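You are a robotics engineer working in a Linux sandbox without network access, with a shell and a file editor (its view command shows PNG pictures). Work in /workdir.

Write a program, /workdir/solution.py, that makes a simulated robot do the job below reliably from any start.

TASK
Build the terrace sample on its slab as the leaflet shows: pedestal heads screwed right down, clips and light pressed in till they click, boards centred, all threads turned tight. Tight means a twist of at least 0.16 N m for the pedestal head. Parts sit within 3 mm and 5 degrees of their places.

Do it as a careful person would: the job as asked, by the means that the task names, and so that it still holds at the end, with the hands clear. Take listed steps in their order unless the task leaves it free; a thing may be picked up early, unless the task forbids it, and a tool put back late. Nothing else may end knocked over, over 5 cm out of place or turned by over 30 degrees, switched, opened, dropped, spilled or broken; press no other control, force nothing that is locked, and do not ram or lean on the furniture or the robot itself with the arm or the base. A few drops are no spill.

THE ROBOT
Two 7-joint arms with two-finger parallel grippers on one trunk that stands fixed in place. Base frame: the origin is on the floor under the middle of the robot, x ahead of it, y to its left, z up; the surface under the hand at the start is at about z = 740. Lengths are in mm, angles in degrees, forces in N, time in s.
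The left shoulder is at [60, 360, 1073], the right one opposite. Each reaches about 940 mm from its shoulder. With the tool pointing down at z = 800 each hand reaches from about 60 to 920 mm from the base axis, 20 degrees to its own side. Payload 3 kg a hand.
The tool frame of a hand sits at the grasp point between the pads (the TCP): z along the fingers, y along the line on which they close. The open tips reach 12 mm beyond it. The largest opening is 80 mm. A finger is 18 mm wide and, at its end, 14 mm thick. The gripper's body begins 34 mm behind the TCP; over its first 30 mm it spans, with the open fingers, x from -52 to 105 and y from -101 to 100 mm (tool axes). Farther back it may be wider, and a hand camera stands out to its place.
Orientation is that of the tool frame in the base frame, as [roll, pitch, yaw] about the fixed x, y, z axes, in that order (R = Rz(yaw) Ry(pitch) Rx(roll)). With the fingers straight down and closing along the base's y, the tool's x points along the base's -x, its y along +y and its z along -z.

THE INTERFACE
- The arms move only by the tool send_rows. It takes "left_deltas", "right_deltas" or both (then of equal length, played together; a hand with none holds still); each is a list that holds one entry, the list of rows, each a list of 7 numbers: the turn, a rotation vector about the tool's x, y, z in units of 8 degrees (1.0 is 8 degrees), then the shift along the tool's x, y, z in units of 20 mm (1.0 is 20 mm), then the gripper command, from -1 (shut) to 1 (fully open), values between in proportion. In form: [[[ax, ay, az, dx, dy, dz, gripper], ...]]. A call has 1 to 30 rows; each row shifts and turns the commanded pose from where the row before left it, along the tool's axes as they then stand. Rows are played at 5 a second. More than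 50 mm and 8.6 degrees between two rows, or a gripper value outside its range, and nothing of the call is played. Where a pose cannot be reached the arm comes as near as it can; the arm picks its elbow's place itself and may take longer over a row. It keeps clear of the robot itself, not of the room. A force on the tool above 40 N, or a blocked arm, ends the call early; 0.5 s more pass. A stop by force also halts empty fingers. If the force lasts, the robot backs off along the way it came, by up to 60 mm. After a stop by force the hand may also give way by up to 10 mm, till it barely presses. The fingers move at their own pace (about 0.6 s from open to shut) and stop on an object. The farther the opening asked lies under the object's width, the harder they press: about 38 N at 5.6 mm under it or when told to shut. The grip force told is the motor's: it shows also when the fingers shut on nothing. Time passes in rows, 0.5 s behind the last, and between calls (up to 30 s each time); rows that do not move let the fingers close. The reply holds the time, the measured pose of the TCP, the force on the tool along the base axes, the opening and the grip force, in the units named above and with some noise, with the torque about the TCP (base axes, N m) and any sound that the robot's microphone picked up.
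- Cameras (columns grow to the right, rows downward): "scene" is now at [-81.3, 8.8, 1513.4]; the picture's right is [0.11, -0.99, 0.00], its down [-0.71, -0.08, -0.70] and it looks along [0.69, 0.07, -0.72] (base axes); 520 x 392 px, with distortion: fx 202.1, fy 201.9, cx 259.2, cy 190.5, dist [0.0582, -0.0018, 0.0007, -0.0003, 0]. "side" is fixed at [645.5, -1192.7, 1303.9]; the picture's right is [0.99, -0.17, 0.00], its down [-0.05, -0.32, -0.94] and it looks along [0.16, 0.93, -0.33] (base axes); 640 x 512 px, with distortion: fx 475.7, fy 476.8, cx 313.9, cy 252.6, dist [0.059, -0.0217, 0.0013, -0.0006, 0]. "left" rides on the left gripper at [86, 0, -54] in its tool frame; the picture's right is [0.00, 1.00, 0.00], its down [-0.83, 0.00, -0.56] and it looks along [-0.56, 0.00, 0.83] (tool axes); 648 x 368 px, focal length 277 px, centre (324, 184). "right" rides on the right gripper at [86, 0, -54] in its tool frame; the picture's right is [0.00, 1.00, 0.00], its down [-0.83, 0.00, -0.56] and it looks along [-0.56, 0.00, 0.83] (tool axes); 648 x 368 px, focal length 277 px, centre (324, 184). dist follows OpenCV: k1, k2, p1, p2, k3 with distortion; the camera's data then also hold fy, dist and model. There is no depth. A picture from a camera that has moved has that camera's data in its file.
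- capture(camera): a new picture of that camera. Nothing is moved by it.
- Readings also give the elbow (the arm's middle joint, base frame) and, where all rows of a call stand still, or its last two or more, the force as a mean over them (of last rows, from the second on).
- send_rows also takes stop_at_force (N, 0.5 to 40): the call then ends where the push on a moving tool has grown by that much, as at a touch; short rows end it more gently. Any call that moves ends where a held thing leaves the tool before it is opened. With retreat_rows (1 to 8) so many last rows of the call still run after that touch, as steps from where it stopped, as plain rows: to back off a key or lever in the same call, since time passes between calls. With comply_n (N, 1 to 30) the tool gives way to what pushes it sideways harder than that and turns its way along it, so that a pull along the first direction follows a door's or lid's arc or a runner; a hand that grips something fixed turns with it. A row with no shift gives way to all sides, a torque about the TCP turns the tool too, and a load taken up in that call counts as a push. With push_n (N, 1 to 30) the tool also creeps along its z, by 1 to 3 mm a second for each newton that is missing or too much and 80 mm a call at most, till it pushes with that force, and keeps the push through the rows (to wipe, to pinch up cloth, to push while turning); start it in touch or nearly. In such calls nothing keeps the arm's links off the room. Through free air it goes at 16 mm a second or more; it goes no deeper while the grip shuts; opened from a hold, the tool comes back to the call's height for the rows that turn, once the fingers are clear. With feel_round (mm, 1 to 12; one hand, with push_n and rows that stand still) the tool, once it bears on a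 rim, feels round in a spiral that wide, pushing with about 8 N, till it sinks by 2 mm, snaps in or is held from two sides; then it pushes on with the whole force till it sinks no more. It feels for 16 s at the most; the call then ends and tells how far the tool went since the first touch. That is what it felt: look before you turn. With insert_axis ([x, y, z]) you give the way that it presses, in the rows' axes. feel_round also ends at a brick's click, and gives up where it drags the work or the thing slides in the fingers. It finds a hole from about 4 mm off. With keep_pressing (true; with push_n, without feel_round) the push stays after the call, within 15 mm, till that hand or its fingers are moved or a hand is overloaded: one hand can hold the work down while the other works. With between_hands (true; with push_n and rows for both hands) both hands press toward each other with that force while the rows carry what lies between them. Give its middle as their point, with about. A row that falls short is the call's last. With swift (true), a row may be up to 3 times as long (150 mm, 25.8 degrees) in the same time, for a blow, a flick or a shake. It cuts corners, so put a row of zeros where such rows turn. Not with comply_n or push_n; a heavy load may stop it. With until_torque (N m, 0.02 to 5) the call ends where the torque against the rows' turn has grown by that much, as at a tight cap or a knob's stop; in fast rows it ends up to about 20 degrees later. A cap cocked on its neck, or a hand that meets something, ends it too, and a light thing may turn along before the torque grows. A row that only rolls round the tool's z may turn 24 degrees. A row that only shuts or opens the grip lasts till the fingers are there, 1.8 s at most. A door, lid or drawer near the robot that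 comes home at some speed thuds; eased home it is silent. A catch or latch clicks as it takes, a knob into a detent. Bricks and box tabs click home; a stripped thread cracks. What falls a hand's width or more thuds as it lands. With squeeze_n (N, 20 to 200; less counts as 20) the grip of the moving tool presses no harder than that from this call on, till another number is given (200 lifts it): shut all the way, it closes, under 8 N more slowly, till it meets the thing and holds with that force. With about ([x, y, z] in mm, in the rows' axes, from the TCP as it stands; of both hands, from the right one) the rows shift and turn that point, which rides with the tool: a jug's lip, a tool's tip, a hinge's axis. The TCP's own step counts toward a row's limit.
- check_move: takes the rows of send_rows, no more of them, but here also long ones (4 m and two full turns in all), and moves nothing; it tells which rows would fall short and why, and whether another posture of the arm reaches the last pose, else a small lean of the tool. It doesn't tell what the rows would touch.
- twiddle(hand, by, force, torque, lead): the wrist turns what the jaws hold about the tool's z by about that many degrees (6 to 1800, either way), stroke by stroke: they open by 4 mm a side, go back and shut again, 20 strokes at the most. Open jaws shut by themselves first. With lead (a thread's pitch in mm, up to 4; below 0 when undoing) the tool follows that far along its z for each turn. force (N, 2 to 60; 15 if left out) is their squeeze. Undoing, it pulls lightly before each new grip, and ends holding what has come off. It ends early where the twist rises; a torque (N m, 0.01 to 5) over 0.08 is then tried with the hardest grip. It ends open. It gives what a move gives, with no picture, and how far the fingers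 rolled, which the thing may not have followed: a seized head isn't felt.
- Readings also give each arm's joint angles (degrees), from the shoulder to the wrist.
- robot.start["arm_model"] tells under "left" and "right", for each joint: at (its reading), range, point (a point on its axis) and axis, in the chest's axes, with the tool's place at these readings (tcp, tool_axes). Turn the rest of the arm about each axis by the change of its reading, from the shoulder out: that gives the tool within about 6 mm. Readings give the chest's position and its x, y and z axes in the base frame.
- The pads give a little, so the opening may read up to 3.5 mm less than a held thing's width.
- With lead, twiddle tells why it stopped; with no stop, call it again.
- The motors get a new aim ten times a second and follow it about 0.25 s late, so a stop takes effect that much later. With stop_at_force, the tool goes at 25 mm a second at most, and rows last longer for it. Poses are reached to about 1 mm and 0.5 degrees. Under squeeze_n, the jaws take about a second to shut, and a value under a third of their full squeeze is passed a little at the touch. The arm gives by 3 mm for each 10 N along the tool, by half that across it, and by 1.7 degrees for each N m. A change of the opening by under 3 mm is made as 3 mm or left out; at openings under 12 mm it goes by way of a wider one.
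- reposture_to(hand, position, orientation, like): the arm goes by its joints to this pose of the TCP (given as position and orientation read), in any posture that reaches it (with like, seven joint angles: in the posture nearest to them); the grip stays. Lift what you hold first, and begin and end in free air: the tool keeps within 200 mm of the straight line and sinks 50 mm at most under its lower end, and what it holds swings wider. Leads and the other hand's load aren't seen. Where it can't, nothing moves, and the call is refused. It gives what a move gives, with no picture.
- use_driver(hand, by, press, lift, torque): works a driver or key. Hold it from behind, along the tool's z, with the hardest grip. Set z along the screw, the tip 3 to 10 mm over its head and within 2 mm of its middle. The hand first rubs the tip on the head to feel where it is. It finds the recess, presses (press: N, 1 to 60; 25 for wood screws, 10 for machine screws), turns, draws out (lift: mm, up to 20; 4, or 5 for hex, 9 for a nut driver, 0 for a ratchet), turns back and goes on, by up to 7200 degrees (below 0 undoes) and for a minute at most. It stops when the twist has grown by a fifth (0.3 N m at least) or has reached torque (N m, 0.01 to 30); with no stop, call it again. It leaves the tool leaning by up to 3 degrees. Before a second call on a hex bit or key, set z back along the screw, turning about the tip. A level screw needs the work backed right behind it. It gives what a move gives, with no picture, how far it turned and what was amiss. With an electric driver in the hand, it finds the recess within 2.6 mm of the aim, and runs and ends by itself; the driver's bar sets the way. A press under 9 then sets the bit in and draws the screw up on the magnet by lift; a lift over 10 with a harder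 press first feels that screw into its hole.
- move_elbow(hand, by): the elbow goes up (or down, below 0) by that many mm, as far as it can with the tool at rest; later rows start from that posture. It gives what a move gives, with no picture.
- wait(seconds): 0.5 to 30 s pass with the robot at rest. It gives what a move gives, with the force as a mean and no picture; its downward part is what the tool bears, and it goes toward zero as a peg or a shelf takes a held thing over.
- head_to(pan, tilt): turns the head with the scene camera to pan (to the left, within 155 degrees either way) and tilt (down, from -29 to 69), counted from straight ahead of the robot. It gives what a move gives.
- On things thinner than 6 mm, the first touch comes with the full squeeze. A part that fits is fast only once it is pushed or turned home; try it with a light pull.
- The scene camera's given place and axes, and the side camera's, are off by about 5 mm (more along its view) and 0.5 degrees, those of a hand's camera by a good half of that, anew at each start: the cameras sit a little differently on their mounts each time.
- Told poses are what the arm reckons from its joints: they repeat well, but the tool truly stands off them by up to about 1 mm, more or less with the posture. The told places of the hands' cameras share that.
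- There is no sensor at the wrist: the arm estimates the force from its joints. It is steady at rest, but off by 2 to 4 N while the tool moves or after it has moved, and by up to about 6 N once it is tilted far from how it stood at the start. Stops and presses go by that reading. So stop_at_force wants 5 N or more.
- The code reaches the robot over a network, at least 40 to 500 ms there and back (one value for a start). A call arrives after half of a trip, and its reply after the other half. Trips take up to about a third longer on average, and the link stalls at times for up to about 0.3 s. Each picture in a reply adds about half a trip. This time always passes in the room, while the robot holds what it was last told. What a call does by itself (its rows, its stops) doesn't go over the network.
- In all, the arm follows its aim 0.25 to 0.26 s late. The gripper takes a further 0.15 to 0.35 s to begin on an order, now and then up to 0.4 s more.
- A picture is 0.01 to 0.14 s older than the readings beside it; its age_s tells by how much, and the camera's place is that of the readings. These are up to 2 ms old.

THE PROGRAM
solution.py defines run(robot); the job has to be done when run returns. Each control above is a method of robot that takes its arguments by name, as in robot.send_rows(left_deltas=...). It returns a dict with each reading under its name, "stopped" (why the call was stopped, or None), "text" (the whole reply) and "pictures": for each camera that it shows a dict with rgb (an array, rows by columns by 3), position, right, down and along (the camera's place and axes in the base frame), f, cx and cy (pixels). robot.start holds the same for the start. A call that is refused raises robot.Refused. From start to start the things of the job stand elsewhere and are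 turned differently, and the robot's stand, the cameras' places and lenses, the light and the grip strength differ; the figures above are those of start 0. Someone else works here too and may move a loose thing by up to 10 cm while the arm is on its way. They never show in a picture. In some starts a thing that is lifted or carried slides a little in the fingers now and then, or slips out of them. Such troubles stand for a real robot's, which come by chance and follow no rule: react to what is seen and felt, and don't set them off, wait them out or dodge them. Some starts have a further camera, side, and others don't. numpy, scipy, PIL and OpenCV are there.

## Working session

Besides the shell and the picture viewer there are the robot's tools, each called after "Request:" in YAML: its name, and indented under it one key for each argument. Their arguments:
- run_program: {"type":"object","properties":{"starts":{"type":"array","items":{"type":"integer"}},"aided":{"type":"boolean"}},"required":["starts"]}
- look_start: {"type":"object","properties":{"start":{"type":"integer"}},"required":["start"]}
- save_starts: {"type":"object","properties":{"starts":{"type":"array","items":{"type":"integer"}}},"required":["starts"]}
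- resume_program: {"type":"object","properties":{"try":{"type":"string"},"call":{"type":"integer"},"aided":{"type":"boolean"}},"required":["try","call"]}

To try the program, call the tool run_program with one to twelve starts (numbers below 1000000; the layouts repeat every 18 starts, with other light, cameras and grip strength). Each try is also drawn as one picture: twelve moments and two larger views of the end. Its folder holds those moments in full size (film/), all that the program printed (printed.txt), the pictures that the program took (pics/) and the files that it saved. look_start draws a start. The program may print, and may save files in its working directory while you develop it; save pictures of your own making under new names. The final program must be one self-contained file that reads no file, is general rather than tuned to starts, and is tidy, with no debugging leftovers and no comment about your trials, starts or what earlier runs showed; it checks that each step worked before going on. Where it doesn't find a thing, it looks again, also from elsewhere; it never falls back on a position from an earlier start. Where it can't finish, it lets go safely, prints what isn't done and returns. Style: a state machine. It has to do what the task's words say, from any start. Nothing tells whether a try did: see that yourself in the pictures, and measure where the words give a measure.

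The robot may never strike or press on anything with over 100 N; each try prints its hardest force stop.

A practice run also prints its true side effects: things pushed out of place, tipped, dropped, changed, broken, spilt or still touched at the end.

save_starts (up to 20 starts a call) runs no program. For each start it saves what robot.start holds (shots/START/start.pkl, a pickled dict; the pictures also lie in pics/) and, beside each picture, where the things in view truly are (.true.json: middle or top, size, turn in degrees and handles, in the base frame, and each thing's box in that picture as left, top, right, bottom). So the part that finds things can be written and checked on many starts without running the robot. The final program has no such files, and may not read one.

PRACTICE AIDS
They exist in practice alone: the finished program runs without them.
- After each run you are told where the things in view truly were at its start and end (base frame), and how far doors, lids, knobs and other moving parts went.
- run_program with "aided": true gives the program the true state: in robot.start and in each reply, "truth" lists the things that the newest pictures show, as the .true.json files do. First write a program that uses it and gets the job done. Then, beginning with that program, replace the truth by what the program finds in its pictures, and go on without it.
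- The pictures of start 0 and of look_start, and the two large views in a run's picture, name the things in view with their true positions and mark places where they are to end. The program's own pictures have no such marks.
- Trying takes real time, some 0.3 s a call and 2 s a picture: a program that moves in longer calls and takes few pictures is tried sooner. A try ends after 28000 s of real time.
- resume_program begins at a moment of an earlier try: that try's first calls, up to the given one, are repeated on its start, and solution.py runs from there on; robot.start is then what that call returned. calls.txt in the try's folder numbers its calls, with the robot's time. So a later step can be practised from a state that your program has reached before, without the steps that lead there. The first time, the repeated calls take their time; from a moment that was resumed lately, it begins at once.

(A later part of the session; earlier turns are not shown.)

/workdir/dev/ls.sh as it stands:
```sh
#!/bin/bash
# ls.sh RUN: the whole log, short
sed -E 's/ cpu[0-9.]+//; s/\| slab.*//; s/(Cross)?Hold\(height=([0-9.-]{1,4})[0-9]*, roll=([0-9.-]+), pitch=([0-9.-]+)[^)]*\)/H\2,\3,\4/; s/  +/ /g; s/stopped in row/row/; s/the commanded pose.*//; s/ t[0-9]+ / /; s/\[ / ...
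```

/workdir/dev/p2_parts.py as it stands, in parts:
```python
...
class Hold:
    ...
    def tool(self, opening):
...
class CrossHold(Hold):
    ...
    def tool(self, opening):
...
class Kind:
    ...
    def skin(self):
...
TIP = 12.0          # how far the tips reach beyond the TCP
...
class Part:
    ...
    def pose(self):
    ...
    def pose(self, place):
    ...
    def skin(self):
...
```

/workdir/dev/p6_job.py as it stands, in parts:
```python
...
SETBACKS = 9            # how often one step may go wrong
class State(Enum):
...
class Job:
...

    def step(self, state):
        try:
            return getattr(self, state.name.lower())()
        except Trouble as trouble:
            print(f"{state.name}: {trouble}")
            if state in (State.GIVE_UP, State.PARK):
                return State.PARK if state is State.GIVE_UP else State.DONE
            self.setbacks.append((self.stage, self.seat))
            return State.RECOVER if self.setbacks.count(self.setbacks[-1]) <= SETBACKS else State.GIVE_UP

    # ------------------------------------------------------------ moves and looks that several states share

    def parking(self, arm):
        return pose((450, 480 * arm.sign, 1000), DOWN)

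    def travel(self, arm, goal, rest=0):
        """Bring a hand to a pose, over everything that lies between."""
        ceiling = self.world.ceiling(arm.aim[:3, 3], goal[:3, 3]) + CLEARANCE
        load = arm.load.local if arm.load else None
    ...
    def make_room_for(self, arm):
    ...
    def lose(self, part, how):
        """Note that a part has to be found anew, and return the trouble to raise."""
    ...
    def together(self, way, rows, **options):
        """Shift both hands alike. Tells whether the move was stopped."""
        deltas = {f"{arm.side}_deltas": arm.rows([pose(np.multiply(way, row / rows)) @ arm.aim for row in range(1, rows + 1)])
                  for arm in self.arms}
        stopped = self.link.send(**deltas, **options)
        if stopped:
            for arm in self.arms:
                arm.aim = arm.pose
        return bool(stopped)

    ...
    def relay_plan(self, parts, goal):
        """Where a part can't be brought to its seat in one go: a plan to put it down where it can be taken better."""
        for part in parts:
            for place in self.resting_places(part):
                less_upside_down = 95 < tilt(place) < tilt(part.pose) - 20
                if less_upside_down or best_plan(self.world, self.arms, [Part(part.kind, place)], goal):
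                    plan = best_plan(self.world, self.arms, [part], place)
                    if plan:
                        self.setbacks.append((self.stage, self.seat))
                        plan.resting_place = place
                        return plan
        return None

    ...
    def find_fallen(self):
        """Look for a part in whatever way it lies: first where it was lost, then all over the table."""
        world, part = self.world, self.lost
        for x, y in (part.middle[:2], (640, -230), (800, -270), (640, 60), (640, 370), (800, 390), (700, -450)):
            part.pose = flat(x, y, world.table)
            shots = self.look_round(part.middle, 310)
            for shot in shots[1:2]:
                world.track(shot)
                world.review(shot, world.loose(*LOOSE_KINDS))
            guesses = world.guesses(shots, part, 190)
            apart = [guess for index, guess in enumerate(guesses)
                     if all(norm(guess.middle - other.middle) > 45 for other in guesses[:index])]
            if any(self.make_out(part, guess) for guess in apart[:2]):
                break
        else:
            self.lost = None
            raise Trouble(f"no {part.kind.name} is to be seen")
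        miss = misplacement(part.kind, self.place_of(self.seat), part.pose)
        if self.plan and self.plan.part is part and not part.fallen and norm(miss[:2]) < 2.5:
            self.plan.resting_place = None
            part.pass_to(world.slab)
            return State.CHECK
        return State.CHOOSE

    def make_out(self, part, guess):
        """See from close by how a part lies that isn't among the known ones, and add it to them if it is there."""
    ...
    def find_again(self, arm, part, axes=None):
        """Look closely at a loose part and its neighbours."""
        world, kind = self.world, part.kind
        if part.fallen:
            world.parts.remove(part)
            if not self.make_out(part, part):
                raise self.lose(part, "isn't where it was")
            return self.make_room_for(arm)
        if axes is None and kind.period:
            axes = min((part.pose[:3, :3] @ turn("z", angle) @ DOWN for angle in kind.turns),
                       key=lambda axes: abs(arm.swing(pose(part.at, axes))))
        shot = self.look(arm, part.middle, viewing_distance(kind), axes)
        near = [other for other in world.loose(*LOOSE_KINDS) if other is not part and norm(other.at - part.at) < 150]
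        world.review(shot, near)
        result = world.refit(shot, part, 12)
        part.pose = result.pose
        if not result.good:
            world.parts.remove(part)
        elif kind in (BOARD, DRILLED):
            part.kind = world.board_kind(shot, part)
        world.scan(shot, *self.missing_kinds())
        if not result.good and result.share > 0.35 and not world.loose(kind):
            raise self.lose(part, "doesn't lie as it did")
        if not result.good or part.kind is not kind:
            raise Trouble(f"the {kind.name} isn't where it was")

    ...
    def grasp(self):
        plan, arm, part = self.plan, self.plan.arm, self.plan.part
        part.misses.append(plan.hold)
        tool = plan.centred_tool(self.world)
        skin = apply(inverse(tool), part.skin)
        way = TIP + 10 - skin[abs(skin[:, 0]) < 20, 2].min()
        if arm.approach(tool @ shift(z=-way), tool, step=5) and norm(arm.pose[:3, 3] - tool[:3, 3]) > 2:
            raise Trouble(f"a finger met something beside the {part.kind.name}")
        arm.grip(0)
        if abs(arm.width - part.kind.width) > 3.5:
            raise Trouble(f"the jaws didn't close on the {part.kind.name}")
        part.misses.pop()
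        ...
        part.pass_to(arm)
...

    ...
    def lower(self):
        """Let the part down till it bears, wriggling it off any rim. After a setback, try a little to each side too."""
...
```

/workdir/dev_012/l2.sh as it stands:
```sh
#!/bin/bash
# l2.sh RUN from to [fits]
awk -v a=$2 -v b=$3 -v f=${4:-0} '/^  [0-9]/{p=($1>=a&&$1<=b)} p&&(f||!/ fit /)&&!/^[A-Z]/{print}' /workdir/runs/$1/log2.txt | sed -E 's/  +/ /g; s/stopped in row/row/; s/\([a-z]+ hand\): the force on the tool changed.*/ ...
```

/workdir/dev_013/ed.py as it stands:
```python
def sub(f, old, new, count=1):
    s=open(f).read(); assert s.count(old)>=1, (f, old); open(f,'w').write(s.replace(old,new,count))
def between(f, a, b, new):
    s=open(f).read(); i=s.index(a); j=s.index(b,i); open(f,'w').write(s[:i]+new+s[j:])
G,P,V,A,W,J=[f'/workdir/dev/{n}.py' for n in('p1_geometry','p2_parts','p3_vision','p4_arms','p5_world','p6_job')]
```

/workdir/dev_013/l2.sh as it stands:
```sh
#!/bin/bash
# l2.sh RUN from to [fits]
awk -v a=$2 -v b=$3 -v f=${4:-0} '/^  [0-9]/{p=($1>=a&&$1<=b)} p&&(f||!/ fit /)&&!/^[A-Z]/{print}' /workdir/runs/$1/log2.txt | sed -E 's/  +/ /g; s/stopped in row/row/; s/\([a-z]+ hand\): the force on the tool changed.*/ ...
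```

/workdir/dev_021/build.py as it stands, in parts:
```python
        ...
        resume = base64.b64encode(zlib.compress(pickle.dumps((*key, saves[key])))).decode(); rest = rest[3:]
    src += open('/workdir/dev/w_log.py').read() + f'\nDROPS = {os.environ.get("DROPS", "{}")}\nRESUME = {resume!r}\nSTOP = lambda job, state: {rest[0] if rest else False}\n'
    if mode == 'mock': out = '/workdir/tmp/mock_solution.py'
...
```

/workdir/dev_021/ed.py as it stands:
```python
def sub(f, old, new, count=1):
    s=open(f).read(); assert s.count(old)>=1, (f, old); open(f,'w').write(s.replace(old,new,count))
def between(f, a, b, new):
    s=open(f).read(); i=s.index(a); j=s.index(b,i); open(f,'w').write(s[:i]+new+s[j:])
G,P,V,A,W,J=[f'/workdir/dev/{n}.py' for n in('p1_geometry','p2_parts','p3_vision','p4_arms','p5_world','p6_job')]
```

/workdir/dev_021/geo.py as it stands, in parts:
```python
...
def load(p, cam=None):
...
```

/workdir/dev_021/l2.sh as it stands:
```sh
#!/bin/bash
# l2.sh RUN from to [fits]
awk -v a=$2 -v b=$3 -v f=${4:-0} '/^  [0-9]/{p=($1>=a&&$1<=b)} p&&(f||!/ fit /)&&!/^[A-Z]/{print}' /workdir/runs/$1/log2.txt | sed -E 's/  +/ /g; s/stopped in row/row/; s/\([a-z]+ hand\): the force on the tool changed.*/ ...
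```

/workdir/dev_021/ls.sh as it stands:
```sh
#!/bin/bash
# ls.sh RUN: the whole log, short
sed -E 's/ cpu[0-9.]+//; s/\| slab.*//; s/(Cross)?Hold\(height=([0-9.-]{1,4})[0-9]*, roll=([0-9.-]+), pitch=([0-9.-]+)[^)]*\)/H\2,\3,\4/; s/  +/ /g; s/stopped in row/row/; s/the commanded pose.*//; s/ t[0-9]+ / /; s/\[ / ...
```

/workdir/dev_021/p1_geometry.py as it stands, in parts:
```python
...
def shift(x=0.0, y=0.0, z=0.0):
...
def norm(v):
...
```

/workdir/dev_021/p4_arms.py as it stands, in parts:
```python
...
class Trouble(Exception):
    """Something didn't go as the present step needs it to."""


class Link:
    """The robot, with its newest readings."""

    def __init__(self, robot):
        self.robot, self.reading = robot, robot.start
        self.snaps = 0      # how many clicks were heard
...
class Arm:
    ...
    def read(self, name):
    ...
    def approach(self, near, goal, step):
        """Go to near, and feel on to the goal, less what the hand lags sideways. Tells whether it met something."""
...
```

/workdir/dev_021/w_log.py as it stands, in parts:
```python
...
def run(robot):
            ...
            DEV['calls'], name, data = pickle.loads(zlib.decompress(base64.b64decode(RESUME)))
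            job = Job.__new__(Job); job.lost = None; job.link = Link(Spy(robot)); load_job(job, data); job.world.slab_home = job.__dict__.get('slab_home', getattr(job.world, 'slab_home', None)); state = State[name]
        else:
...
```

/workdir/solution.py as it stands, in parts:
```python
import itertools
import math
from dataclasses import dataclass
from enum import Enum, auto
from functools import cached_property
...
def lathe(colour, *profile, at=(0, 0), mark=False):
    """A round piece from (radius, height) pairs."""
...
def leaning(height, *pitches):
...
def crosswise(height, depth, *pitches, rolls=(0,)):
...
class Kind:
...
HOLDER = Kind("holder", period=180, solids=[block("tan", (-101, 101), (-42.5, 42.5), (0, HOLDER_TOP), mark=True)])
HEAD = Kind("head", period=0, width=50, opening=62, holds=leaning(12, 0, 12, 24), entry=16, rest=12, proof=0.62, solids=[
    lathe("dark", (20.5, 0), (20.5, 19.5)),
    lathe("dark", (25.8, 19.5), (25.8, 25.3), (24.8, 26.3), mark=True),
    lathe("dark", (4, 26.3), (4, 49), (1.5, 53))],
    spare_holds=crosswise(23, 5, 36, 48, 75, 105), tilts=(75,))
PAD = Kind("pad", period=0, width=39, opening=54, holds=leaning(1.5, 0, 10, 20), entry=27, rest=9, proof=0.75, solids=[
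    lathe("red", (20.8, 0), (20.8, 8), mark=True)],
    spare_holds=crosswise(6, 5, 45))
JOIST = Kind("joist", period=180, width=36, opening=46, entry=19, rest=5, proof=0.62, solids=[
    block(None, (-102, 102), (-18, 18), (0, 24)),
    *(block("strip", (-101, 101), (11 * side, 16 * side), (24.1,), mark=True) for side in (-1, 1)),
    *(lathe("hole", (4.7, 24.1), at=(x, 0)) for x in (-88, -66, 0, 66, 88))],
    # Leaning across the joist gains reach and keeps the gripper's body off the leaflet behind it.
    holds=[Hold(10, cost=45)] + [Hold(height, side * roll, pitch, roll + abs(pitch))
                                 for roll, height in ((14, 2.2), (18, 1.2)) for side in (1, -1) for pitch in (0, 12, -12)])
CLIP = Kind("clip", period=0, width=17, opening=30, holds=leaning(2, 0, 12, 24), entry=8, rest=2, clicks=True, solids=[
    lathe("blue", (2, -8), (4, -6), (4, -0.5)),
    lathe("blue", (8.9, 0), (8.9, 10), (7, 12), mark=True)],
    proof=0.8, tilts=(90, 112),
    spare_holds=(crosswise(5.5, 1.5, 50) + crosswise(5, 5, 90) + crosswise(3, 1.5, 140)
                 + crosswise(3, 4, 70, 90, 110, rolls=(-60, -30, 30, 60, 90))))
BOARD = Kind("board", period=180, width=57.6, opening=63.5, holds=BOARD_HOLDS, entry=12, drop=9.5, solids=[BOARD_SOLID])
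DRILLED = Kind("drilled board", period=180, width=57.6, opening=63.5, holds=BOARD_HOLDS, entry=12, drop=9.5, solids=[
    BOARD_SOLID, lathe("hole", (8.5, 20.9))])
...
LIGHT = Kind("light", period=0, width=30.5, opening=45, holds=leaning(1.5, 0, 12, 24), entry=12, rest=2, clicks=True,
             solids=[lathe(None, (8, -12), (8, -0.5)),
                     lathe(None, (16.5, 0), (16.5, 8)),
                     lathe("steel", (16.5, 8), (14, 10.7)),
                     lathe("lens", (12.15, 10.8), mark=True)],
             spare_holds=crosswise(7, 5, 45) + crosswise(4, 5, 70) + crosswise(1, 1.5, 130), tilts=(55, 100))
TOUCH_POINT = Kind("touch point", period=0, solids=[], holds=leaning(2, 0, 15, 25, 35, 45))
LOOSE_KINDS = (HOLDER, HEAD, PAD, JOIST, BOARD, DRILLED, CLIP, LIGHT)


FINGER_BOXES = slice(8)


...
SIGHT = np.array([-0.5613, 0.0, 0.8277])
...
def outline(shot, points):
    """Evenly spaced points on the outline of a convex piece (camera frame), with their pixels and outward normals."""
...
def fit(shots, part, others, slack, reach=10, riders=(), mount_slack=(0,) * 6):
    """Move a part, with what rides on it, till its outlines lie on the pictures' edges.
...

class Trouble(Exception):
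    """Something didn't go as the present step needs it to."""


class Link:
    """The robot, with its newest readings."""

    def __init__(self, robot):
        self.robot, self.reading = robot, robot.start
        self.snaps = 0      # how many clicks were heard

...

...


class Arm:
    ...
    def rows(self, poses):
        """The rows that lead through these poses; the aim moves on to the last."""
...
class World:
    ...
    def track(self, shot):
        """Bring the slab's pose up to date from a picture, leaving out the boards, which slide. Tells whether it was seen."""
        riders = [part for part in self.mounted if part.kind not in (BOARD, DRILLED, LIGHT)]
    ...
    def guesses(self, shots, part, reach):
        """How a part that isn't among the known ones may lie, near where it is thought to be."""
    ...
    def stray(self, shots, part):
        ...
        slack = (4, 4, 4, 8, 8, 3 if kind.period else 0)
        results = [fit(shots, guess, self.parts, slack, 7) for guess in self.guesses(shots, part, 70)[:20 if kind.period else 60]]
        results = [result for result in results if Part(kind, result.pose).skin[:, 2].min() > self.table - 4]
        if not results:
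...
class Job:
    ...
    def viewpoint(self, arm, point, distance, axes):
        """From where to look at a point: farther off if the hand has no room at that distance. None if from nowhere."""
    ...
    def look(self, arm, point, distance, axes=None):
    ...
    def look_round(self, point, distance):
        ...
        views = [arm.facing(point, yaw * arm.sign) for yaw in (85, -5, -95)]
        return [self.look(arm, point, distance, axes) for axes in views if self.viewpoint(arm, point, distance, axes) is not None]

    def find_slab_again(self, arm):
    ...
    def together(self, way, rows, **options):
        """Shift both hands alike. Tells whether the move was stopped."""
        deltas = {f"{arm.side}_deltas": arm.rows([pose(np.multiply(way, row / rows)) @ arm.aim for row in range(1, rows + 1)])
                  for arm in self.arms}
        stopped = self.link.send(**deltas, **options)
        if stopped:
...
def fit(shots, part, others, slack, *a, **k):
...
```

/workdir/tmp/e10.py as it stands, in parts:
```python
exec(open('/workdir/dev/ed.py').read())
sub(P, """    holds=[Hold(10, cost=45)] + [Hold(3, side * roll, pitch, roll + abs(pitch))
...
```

View /workdir/runs/024_start9/film.png

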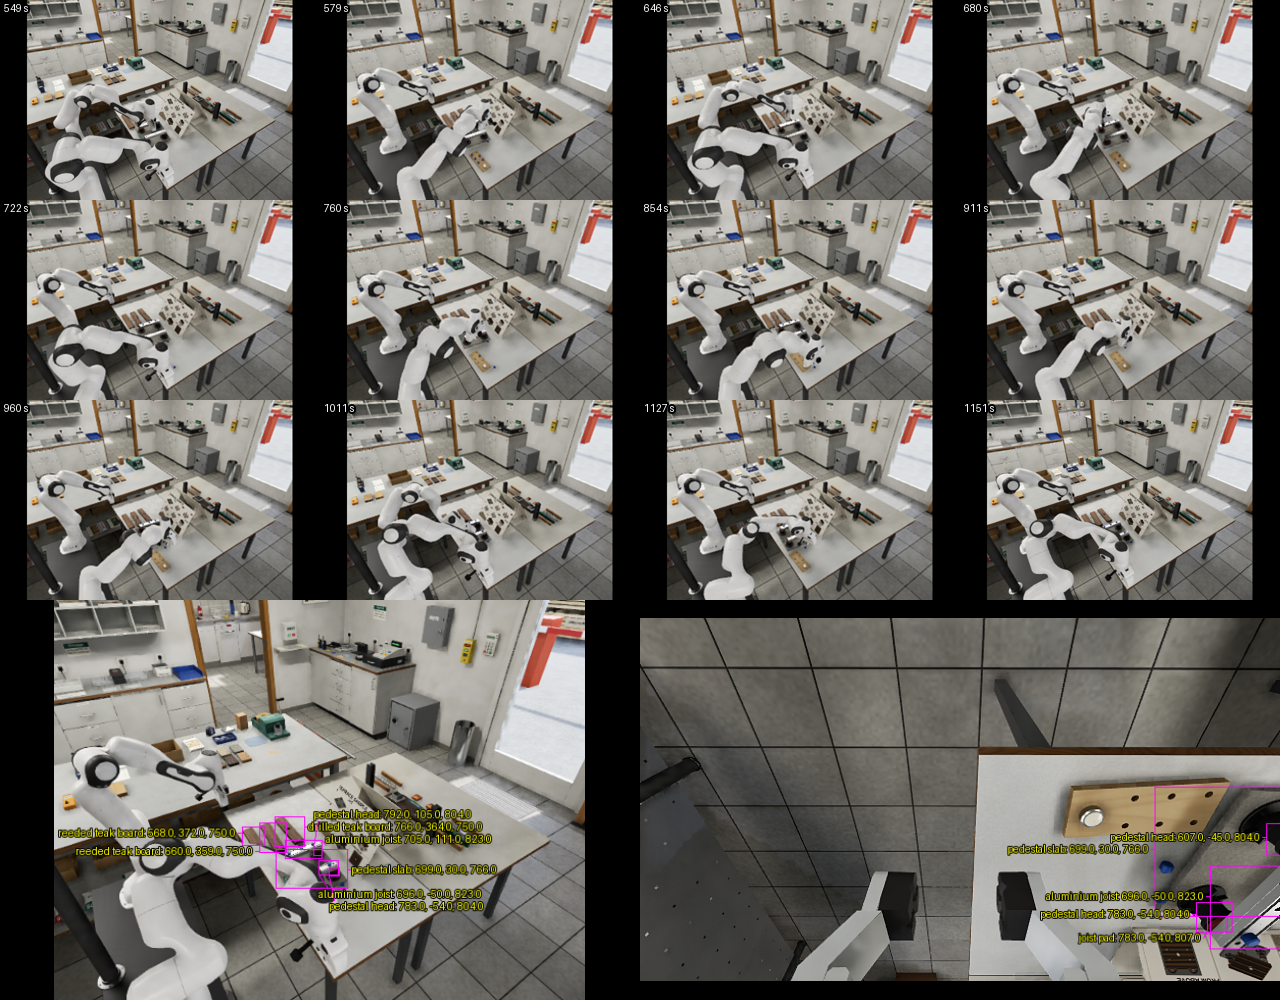

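```bash
cd /workdir && cat > tmp/e11.py <<'E'
exec(open('/workdir/dev/ed.py').read())
sub(J, """        way = TIP + 10 - skin[abs(skin[:, 0]) < 20, 2].min()
        if arm.approach(tool @ shift(z=-way), tool, step=5) and norm(arm.pose[:3, 3] - tool[:3, 3]) > 2:
""", """        near = tool @ shift(z=skin[abs(skin[:, 0]) < 20, 2].min() - TIP - 10)
        self.travel(arm, near)
        if arm.approach(near, tool, step=5) and norm(arm.pose[:3, 3] - tool[:3, 3]) > 2:
""")
sub(A, '''    """Something didn't go as the present step needs it to."""
''', '''    """Something didn't go as the present step needs it to."""
    weight = 1      # as how many setbacks it counts


class Overload(Trouble):
    """An arm ran into something."""
    weight = 3
''')
sub(A, """            if stopped:
                raise Trouble(f"the {self.side} arm was stopped: {stopped}")""", """            if stopped:
                raise (Overload if "limit" in stopped else Trouble)(f"the {self.side} arm was stopped: {stopped}")""")
sub(J, """            self.setbacks.append((self.stage, self.seat))
            return State.RECOVER if""", """            self.setbacks += [(self.stage, self.seat)] * trouble.weight
            return State.RECOVER if""")
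sub(J, """        if part.fallen:
            world.parts.remove(part)
            if not self.make_out(part, part):
                raise self.lose(part, "isn't where it was")
            return self.make_room_for(arm)
""", """        if part.fallen:
            world.parts.remove(part)
            if not self.make_out(part, part):
                raise self.lose(part, "isn't where it was")
            self.make_room_for(arm)
            return
""")
E
python3 tmp/e11.py && DROPS="{19:[0.5]}" python3 dev/build.py resume 023_start9 454 CHOOSE
```

```text
/workdir/solution.py 1891 lines
```

Request:
resume_program:
  try: "023_start9"
  call: 454
  aided: true

```text
start 9: the program ran to its end; ended at 1516 s after 335 calls; force stops 0; side effects: none; picture: runs/025_start9/film.png
truly, at the start (base frame, mm): pedestal slab middle [716.0, 63.0, 766.0], turned -98.0 degrees; joist pad middle [698.0, -282.0, 744.0], turned -91.0 degrees; joist pad middle [642.0, -376.0, 744.0], turned -79.0 degrees; joist pad middle [768.0, -291.0, 744.0], turned -100.0 degrees; joist pad middle [725.0, -383.0, 744.0], turned -104.0 degrees; aluminium joist middle [842.0, 392.0, 752.0], turned 2.0 degrees; aluminium joist middle [876.0, -261.0, 752.0], turned 10.0 degrees; reeded teak board middle [568.0, 372.0, 750.0], turned -92.0 degrees; drilled teak board middle [766.0, 364.0, 750.0], turned -90.0 degrees; reeded teak board middle [660.0, 359.0, 750.0], turned -95.0 degrees; pedestal head middle [715.0, -144.0, 766.0], turned -90.0 degrees; pedestal head middle [693.0, -217.0, 766.0], turned -95.0 degrees; pedestal head middle [794.0, -133.0, 766.0], turned -87.0 degrees; pedestal head middle [769.0, -219.0, 766.0], turned -85.0 degrees; board clip middle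 [566.0, -148.0, 754.0], turned -86.0 degrees; board clip middle [569.0, -196.0, 754.0], turned -86.0 degrees
truly, at the end (base frame, mm): pedestal slab middle [695.0, 63.0, 766.0], turned -99.0 degrees; joist pad middle [770.0, -29.0, 807.0], turned -69.0 degrees; joist pad middle [620.0, 155.0, 807.0], turned -27.0 degrees; joist pad middle [596.0, -3.0, 807.0], turned -79.0 degrees; aluminium joist middle [684.0, -16.0, 823.0], turned 82.0 degrees; aluminium joist middle [708.0, 142.0, 823.0], turned 81.0 degrees; reeded teak board middle [762.0, 53.0, 846.0], turned -98.0 degrees; drilled teak board middle [696.0, 63.0, 846.0], turned -99.0 degrees; reeded teak board middle [630.0, 73.0, 846.0], turned -99.0 degrees; pedestal head middle [794.0, 129.0, 804.0], turned -69.0 degrees; pedestal head middle [620.0, 156.0, 804.0], turned -48.0 degrees; pedestal head middle [596.0, -3.0, 804.0], turned -77.0 degrees; pedestal head middle [770.0, -29.0, 804.0], turned -50.0 degrees; board clip middle [619.0, -6.0, 837.0], turned -143.0 degrees; marker light middle [696.0, 63.0, 858.0], turned -73.0 degrees; clip holder middle [595.0, -227.0, 746.0], turned -86.0 degrees
99 log lines; last: [788] t1516 PARK>DONE cpu0.0
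SIGHT: the fingers have no room at the clip
SIGHT: the fingers have no room at the clip
SIGHT: the fingers have no room at the clip
CARRY: the light left the fingers
```

```bash
cd /workdir && dev/ls.sh 025_start9; grep -o "cpu[0-9.]*" runs/025_start9/log.txt | sort -t u -k2 -n | tail -4
```

```text
[454] CHOOSE>SIGHT seat14 right clip [772.7 -99.9 748.1] H3,30,-110 turn 0 cost 133 RELAY [714.4 -144.1 748.6] 90
[454] SIGHT>GRASP clip [772.4 -99.8 748.3] err [-3. -228.8 -88.7] tilt 89.4/0
[472] CHOOSE>SIGHT seat14 left clip [714.4 -144.1 748.6] H5.5,0,-50 turn 0 cost 62 
SIGHT: the fingers have no room at the clip
[472] SIGHT>RECOVER clip [716.2 -145.3 748.3] err [49.1 199.7 -1.8] tilt 90.3/180
[481] CHOOSE>SIGHT seat14 right clip [664.9 -344.7 751.5] H3,0,-140 turn 330 cost 75 RELAY [768.8 -219.6 751.6] 112
[481] SIGHT>GRASP clip [665.2 -345.1 751.9] err [0.2 -0.1 -0.1] tilt 179.7/180
[499] CHOOSE>SIGHT seat14 right clip [716.2 -145.3 748.3] H3,30,70 turn 180 cost 71 RELAY [714.4 -144.1 748.6] 90
[499] SIGHT>GRASP clip [716.5 -145.4 748.4] err [-51.5 75.6 -0.6] tilt 90.1/90
[517] CHOOSE>SIGHT seat14 left clip [714.4 -144.1 748.6] H5.5,0,-50 turn 0 cost 62 
[517] SIGHT>GRASP clip [714.2 -144.2 748.4] err [-53.8 76.7 -0.7] tilt 90.2/90
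[538] CHECK>PUSH clip [684.2 -15.7 834.3] err [-23.8 -157.7 -0.7] tilt 0.0/0 
[540] PUSH>CHECK
[550] CHECK>CHOOSE clip [683.2 -16. 834. ] err [-24.8 -158. -1. ] tilt 0.0/0 
[552] CHOOSE>SIGHT seat15 right clip [768.8 -219.6 751.6] H3,30,-110 turn 0 cost 112 RELAY [716.5 -145.4 748.4] 90
[552] SIGHT>GRASP clip [764. -221.7 749. ] err [0.2 -0.4 -0.1] tilt 90.9/90
[572] CHOOSE>SIGHT seat15 left clip [716.5 -145.4 748.4] H5.5,0,-50 turn 15 cost 59 
SIGHT: the fingers have no room at the clip
[572] SIGHT>RECOVER clip [692.4 -144.9 751.9] err [0.4 0. -0.1] tilt 179.5/180
[581] CHOOSE>SIGHT seat15 right clip [692.4 -144.9 751.9] H3,0,-140 turn 345 cost 114 RELAY [714.4 -144.1 751.7] 112
[581] SIGHT>GRASP clip [692.6 -144.8 751.9] err [0.5 0.1 -0.2] tilt 178.7/180
[600] CHOOSE>SIGHT seat15 right clip [714.4 -144.1 751.7] H3,-30,90 turn 180 cost 121 RELAY [716.5 -145.4 748.4] 90
SIGHT: the fingers have no room at the clip
[600] SIGHT>RECOVER clip [745.6 -144.3 752. ] err [-0.4 -0.3 0. ] tilt 179.2/180
[608] CHOOSE>SIGHT seat15 right clip [745.6 -144.3 752. ] H3,0,-140 turn 255 cost 115 RELAY [714.4 -144.1 751.7] 112
[608] SIGHT>GRASP clip [745.5 -144.4 751.8] err [-0.5 -0.4 -0.3] tilt 179.5/180
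[627] CHOOSE>SIGHT seat15 right clip [714.4 -144.1 751.7] H3,-30,90 turn 195 cost 121 RELAY [716.5 -145.4 748.4] 90
[627] SIGHT>GRASP clip [709.3 -149.4 748.5] err [-0.6 -0.3 -0.4] tilt 88.9/90
[646] CHOOSE>SIGHT seat15 left clip [716.5 -145.4 748.4] H5.5,0,-50 turn 15 cost 59 
[646] SIGHT>GRASP clip [725.6 -144.5 746.9] err [-1.5 -0.1 1.9] tilt 53.3/53
[662] LOWER>PRESS off [0.7 -0.1 0.8] F[-0.6 0.1 1.8]
[673] CHECK>CHOOSE clip [617.8 -6.2 834.1] err [-90.2 -148.2 -0.9] tilt 0.0/0 
[675] CHOOSE>SIGHT seat16 left board [566.3 372.5 739.6] H8,0.0,0.0 turn 0 cost 5 
[675] SIGHT>GRASP board [567.7 372.2 739.4] err [-0.3 0.2 -0.2] dyaw 0.4 tilt 0.0/0
[689] CHECK>CHOOSE board [760.6 52.5 834.8] err [-0.4 -0.5 -0.8] dyaw 0.2 tilt 0.0/0 
[691] CHOOSE>SIGHT seat17 left board [660. 359. 739.4] H8,0.0,0.0 turn 180 cost 5 
[691] SIGHT>GRASP board [660.1 358.8 739.3] err [0.1 -0.2 -0.3] dyaw -0.2 tilt 0.0/0
[707] CHECK>CHOOSE board [630.6 72.2 834.9] err [-0.4 0.2 -0.7] dyaw 0.1 tilt 0.0/0 
[709] CHOOSE>SIGHT seat18 left drilled board [765.9 363.4 739.3] H13,0.0,0.0 turn 0 cost 17 
[709] SIGHT>GRASP drilled board [765.7 363.3 739.2] err [-0.3 -0.7 -0.3] dyaw 0.3 tilt 0.0/0
[723] CHECK>CHOOSE drilled board [695.7 62.2 834.6] err [-0.3 -0.8 -1. ] dyaw 0.5 tilt 0.0/0 
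[732] CHOOSE>SIGHT seat19 right light [599.4 -297.3 751.2] H1.5,0,0 turn 30 cost 0 
[732] SIGHT>GRASP light [599.9 -296.6 751.2] err [-0.1 0.4 -3.4] tilt 0.0/0
 ! practice drop at [643.1, -136.6, 918.3]
CARRY: the light left the fingers
[743] FIND_FALLEN>CHOOSE light [622.8 -208.4 759.2] err [-0.2 -0.4 -2.4] tilt 0.0/0 
[755] CHOOSE>SIGHT seat19 right light [622.8 -208.4 759.2] H1.5,0,0 turn 0 cost 0 
[755] SIGHT>GRASP light [623. -208.3 759.2] err [0. -0.3 -2.4] tilt 0.0/0
[766] LOWER>PRESS off [-0.2 0.1 1.1] F[0. -1. 2.7]
[775] CHECK>CHOOSE light [696.9 62.5 855.3] err [0.9 0.5 -3.3] tilt 0.0/0 
[777] CHOOSE>RETURN_SLAB
[777] RETURN_SLAB>CENTRE
[777] CENTRE>PARK 
[788] PARK>DONE
cpu6.7
cpu10.4
cpu14.7
cpu18.8
```

```bash
cd /workdir && dev/ls.sh 022_start111 | grep -B3 -A10 "^GRASP"; grep -n "setbacks\|SETBACKS" dev/p*.py dev/w_log.py dev/jobload.py
```

```text
[221] CHECK>CHOOSE pad [774.6 136.8 803.9] err [0.6 -0.2 0.9] tilt 0.0/0 
[223] CHOOSE>SIGHT seat5 right pad [715.8 -288.1 741.1] H1.5,0,0 turn 30 cost 0 
[223] SIGHT>GRASP pad [715.5 -288.1 741. ] err [0.5 -0.1 1. ] tilt 0.0/0
GRASP: the jaws didn't close on the pad
[226] GRASP>RECOVER w0.0
[231] CHOOSE>SIGHT seat5 right pad [795.2 -371.5 740.9] H1.5,0,0 turn 15 cost 0 
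[231] SIGHT>GRASP pad [795.7 -371.6 740.9] err [0.7 -0.6 0.9] tilt 0.0/0
[244] CHECK>CHOOSE pad [768.8 -23.2 803.8] err [1.8 -0.2 0.8] tilt 0.0/0 
[246] CHOOSE>SIGHT seat6 right pad [706.6 -365.6 741.1] H1.5,0,0 turn 15 cost 0 
[246] SIGHT>GRASP pad [706.3 -365.7 741. ] err [0.3 0.3 1. ] tilt 0.0/0
[259] CHECK>CHOOSE pad [599.9 144.5 804.7] err [0.9 -0.5 1.7] tilt 0.0/0 
[261] CHOOSE>SIGHT seat7 right pad [767.8 -313.7 740.8] H1.5,0,0 turn 30 cost 0 
[261] SIGHT>GRASP pad [767.6 -313.6 740.8] err [0.6 -0.6 0.8] tilt 0.0/0
[274] CHECK>CHOOSE pad [592.8 -14.9 804. ] err [0.8 0.1 1. ] tilt 0.0/0 
dev/p4_arms.py:14:    weight = 1      # as how many setbacks it counts
dev/p5_world.py:198:    setbacks: int = 0       # how often it went wrong with the part in the hand
dev/p6_job.py:12:SETBACKS = 9            # how often one step may go wrong
dev/p6_job.py:53:        self.setbacks = []
dev/p6_job.py:68:            self.setbacks += [(self.stage, self.seat)] * trouble.weight
dev/p6_job.py:69:            return State.RECOVER if self.setbacks.count(self.setbacks[-1]) <= SETBACKS else State.GIVE_UP
dev/p6_job.py:263:                        self.setbacks.append((self.stage, self.seat))
dev/p6_job.py:456:        for x, y in ((0, 0), (2.5, 0), (-2.5, 0), (0, 2.5), (0, -2.5))[:5 if self.plan.setbacks else 1]:
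dev/p6_job.py:567:            self.setbacks.append((self.stage, self.seat))
dev/p6_job.py:568:            if self.setbacks.count(self.setbacks[-1]) > SETBACKS:
dev/p6_job.py:664:                    self.plan.setbacks += 1
dev/p6_job.py:665:                    if self.plan.setbacks == 2:
```

```bash
cd /workdir && dev/l2.sh 022_start111 224 231; cat dev/show.py | head -30; python3 dev/show.py 022_start111 1 2 225 233 263 2>&1 | tail -2; grep -c . runs/022_start111/calls.txt; sed -n 224,234p runs/022_start111/calls.txt
```

```text
 224 SIGHT t414.9 l n11 [450.2, 480.1, 999.7] [-179.8, 0.2, 179.8] F[0.9, -1.1, 1.1] Tz-0.23 w53.7 
 225 SIGHT t418.2 r n13 [715.7, -287.9, 819.5] [180.0, 0.0, -150.3] F[-1.3, 1.1, 3.7] Tz0.05 w53.7 
 227 GRASP t420.5 r n3 [715.6, -288.3, 771.0] [180.0, 0.0, -150.2] F[-2.5, 0.6, 1.3] Tz0.01 w53.7 
 228 GRASP t421.9 r n4 [715.5, -287.6, 754.7] [180.0, 0.0, -150.2] F[-2.7, 1.6, 2.0] Tz-0.05 w53.7 
 229 GRASP t423.7 r n1 [715.4, -287.5, 754.6] [-180.0, 0.0, -149.8] F[-2.5, 1.9, 1.8] Tz-0.07 w0.0 
 231 RECOVER t426.6 r n4 [715.7, -287.7, 805.4] [-179.9, 0.0, -149.9] F[-2.3, 1.5, 0.3] Tz-0.18 w0.0 
# show.py RUN scale cols call... : recorded shots with the world as known before the shot drawn in
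exec(open('/workdir/dev/replay.py').read())
R = records(sys.argv[1]); ims = []
for c in sys.argv[4:]:
    raw = c.endswith('r'); r = next(r for r in R if r['call'] >= int(c.rstrip('r'))); sh, w, p = restore(r)
    im = draw_fit(sh, [] if raw else w.parts, scale=float(sys.argv[2])); cv2.putText(im, f"{r['call']} {r['state']} {r['side']}", (4, 16), 0, .55, (0, 255, 255), 2); ims.append(im)
grid(ims, int(sys.argv[3]), '/workdir/tmp/v.png')
517
224 414.9 s send_rows
225 418.2 s send_rows
226 418.2 s capture
227 420.5 s send_rows
228 421.9 s send_rows
229 423.7 s send_rows
230 425.3 s wait
231 426.6 s send_rows
232 429.6 s send_rows
233 429.7 s capture
234 431.6 s send_rows
```

```bash
cd /workdir && python3 dev/show.py 022_start111 1 2 226 233 248 263 && python3 - <<'E'
import pickle
R=pickle.load(open('/workdir/runs/022_start111/shots.pkl','rb'))
for r in R:
    if r['call'] in (226,233,248,263): print(r['call'],[t['centre'] for t in r['truth'] if 'pad' in t['name']])
E
```

```text
226 [[715.0, -288.0, 744.0], [706.0, -366.0, 744.0], [774.0, 137.0, 807.0], [795.0, -371.0, 744.0]]
233 [[767.0, -313.0, 744.0], [706.0, -366.0, 744.0], [774.0, 137.0, 807.0], [795.0, -371.0, 744.0]]
248 [[767.0, -313.0, 744.0], [706.0, -366.0, 744.0], [774.0, 137.0, 807.0], [767.0, -23.0, 807.0]]
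263 [[767.0, -313.0, 744.0], [599.0, 145.0, 807.0], [774.0, 137.0, 807.0], [767.0, -23.0, 807.0]]
```

View /workdir/tmp/v.png

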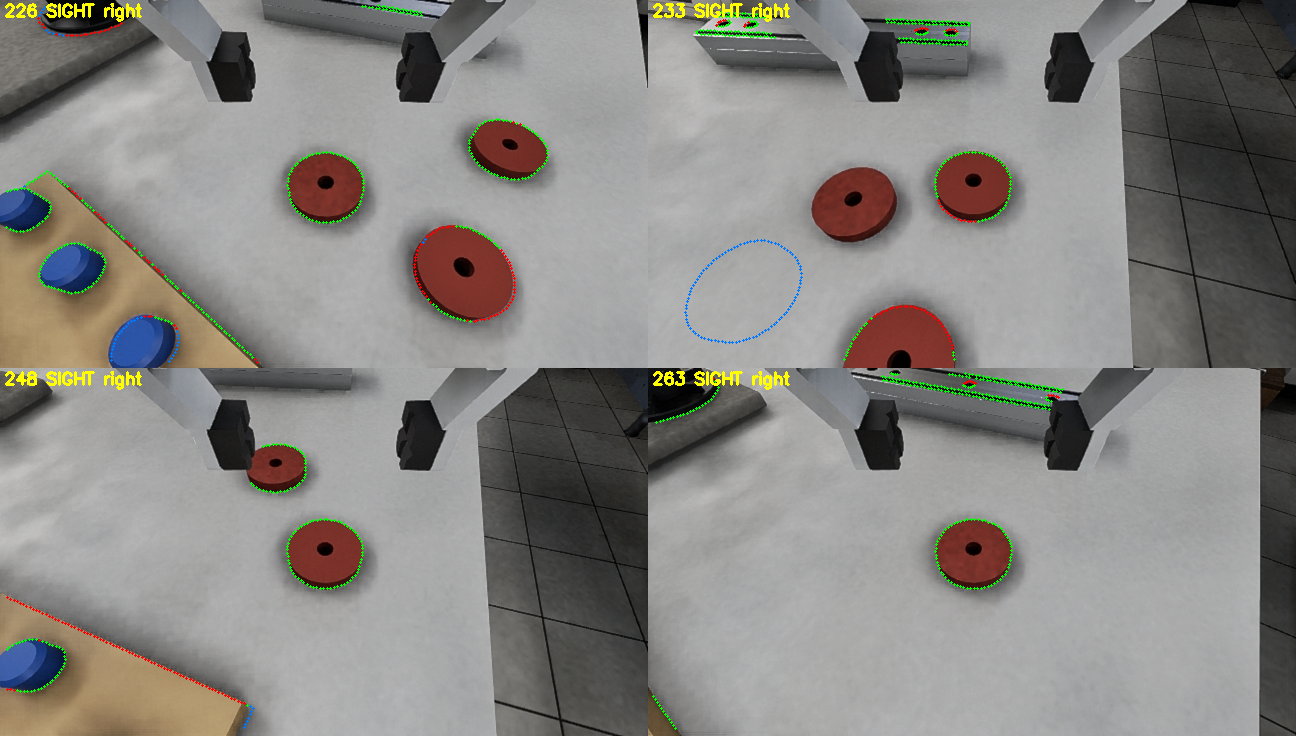

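```bash
cd /workdir && cat > tmp/e12.py <<'E'
exec(open('/workdir/dev/ed.py').read())
between(A, 'class Trouble(Exception):', 'class Link:', '''class Trouble(Exception):
    """Something didn't go as the present step needs it to. The weight tells as how many setbacks it counts."""

    def __init__(self, text, weight=1):
        super().__init__(text)
        self.weight = weight


''')
sub(A, """                raise (Overload if "limit" in stopped else Trouble)(f"the {self.side} arm was stopped: {stopped}")""",
"""                raise Trouble(f"the {self.side} arm was stopped: {stopped}", weight=4 if "limit" in stopped else 1)""")
sub(J, "SETBACKS = 9            # how often one step may go wrong", "PATIENCE = 14           # how often a state may be entered for one seat")
sub(J, "        self.setbacks = []\n", "        self.visits = Counter()         # of each state, for each seat\n")
between(J, "    def step(self, state):", "    # ------------------------------------------------------------ moves and looks", '''    def step(self, state):
        ending = state in (State.GIVE_UP, State.PARK)
        self.visits[state, self.seat] += 1
        if self.visits[state, self.seat] > PATIENCE and not ending:
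            return State.GIVE_UP
        try:
            return getattr(self, state.name.lower())()
        except Trouble as trouble:
            print(f"{state.name}: {trouble}")
            if ending:
                return State.PARK if state is State.GIVE_UP else State.DONE
            self.visits[State.RECOVER, self.seat] += trouble.weight - 1
            return State.RECOVER

''')
sub(J, """                        self.setbacks.append((self.stage, self.seat))
                        plan.resting_place = place""", """                        plan.resting_place = place""")
sub(J, """            self.setbacks.append((self.stage, self.seat))
            if self.setbacks.count(self.setbacks[-1]) > SETBACKS:
                raise Trouble(f"the {kind.name} doesn't go home")
""", "")
sub(J, """            raise Trouble(f"no {part.kind.name} is to be seen")""", """            raise Trouble(f"no {part.kind.name} is to be seen", weight=5)""")
sub(G, "import math\n", "import math\nfrom collections import Counter\n")
sub('/workdir/dev/w_log.py', "job.lost = None; job.link", "job.lost = None; job.visits = Counter(); job.link")
E
python3 tmp/e12.py && python3 dev/build.py final && awk 'length>125{print FILENAME": "FNR": "length}' dev/p[0-9]_*.py; python3 -m pyflakes solution.py 2>&1 | head; sed -n 60,80p dev/p6_job.py
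```

```text
/workdir/solution.py 1761 lines
dev/p5_world.py: 52: 126
dev/p5_world.py: 163: 130
dev/p6_job.py: 128: 130
dev/p6_job.py: 189: 126
python3.13: No module named pyflakes

    def step(self, state):
        ending = state in (State.GIVE_UP, State.PARK)
        self.visits[state, self.seat] += 1
        if self.visits[state, self.seat] > PATIENCE and not ending:
            return State.GIVE_UP
        try:
            return getattr(self, state.name.lower())()
        except Trouble as trouble:
            print(f"{state.name}: {trouble}")
            if ending:
                return State.PARK if state is State.GIVE_UP else State.DONE
            self.visits[State.RECOVER, self.seat] += trouble.weight - 1
            return State.RECOVER

    # ------------------------------------------------------------ moves and looks that several states share

    def parking(self, arm):
        return pose((450, 480 * arm.sign, 1000), DOWN)

    def travel(self, arm, goal, rest=0):
```

```bash
cd /workdir && cat > tmp/e13.py <<'E'
exec(open('/workdir/dev/ed.py').read())
s = open(G).read()
open(G, 'w').write('''"""Builds the terrace sample on its slab: heads, pads, joists, clips, boards and light, in the leaflet's order.

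The hand cameras find each thing by its colour and fit its outline. The state machine (Job, at the end of the file) takes
every part through SIGHT, GRASP, CARRY, LOWER, then SCREW or PRESS where it needs that, and CHECK. Whatever goes wrong leads
to RECOVER, from where the part is sought and taken anew.
"""
''' + s)
between(P, 'CLIP = Kind("clip"', 'BOARD = Kind("board"', '''CLIP = Kind("clip", period=0, width=17, opening=30, holds=leaning(2, 0, 12, 24), entry=8, rest=2, clicks=True, proof=0.8,
            solids=[lathe("blue", (2, -8), (4, -6), (4, -0.5)),
                    lathe("blue", (8.9, 0), (8.9, 10), (7, 12), mark=True)],
            spare_holds=(crosswise(5.5, 1.5, 50) + crosswise(5, 5, 90) + crosswise(3, 1.5, 140)
                         + crosswise(3, 4, 70, 90, 110, rolls=(-60, -30, 30, 60, 90))),
            tilts=(90, 112))
''')
sub(W, '''"""Bring the slab's pose up to date from a picture, leaving out the boards, which slide. Tells whether it was seen."""''',
       '''"""Bring the slab's pose up to date from a picture, without the boards, which slide. Tells if it was seen."""''')
sub(W, """        results = [fit(shots, guess, self.parts, slack, 7) for guess in self.guesses(shots, part, 70)[:20 if kind.period else 60]]
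""", """        guesses = self.guesses(shots, part, 70)[:20 if kind.period else 60]
        results = [fit(shots, guess, self.parts, slack, 7) for guess in guesses]
""")
sub(J, """        return [self.look(arm, point, distance, axes) for axes in views if self.viewpoint(arm, point, distance, axes) is not None]
""", """        views = [axes for axes in views if self.viewpoint(arm, point, distance, axes) is not None]
        return [self.look(arm, point, distance, axes) for axes in views]
""")
sub(J, """        deltas = {f"{arm.side}_deltas": arm.rows([pose(np.multiply(way, row / rows)) @ arm.aim for row in range(1, rows + 1)])
                  for arm in self.arms}
""", """        shifts = [pose(np.multiply(way, row / rows)) for row in range(1, rows + 1)]
        deltas = {f"{arm.side}_deltas": arm.rows([step @ arm.aim for step in shifts]) for arm in self.arms}
""")
sub(P, """LOOSE_KINDS = (HOLDER, HEAD, PAD, JOIST, BOARD, DRILLED, CLIP, LIGHT)


FINGER_BOXES = slice(8)
""", """LOOSE_KINDS = (HOLDER, HEAD, PAD, JOIST, BOARD, DRILLED, CLIP, LIGHT)
FINGER_BOXES = slice(8)     # the fingers among the gripper's boxes
""")
E
python3 tmp/e13.py && python3 dev/build.py final && python3 - <<'E'
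import ast,collections,re
src=open('/workdir/solution.py').read(); t=ast.parse(src)
words=collections.Counter(re.findall(r'[A-Za-z_]\w*',src))
defs=set()
for n in ast.walk(t):
    if isinstance(n,(ast.FunctionDef,ast.ClassDef)): defs.add(n.name)
    if isinstance(n,ast.Name) and isinstance(n.ctx,ast.Store): defs.add(n.id)
    if isinstance(n,ast.Attribute) and isinstance(n.ctx,ast.Store): defs.add(n.attr)
    if isinstance(n,ast.alias): defs.add(n.asname or n.name)
print([d for d in defs if words[d]==1 and d.upper() not in words])
for f in ast.walk(t):
    if isinstance(f,ast.FunctionDef):
        st={n.id for n in ast.walk(f) if isinstance(n,ast.Name) and isinstance(n.ctx,ast.Store)}|{a.arg for a in f.args.args}
        ld={n.id for n in ast.walk(f) if isinstance(n,ast.Name) and isinstance(n.ctx,ast.Load)}
        u=st-ld-{'_','self'}
        if u: print(f.name,u)
print(max(map(len,src.splitlines())))
E
grep -nE "open\(|pickle|truth|start [0-9]|trial|earlier run" solution.py
```

```text
/workdir/solution.py 1767 lines
[]
tool {'opening'}
124
871:        return max((fit([shot], trial, others, slack, reach) for trial in tries), key=lambda result: result.score)
940:            trials = [Part(kind, self.settle(shot, kind, place)) for place in spot(shot, kind, self.table)]
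941:            results = [self.refit(shot, trial, 10 if kind is BOARD else 7) for trial in trials]
```

```bash
cd /workdir && cp -r dev dev_026 && python3 dev/build.py dev
```

```text
/workdir/solution.py 1896 lines
```

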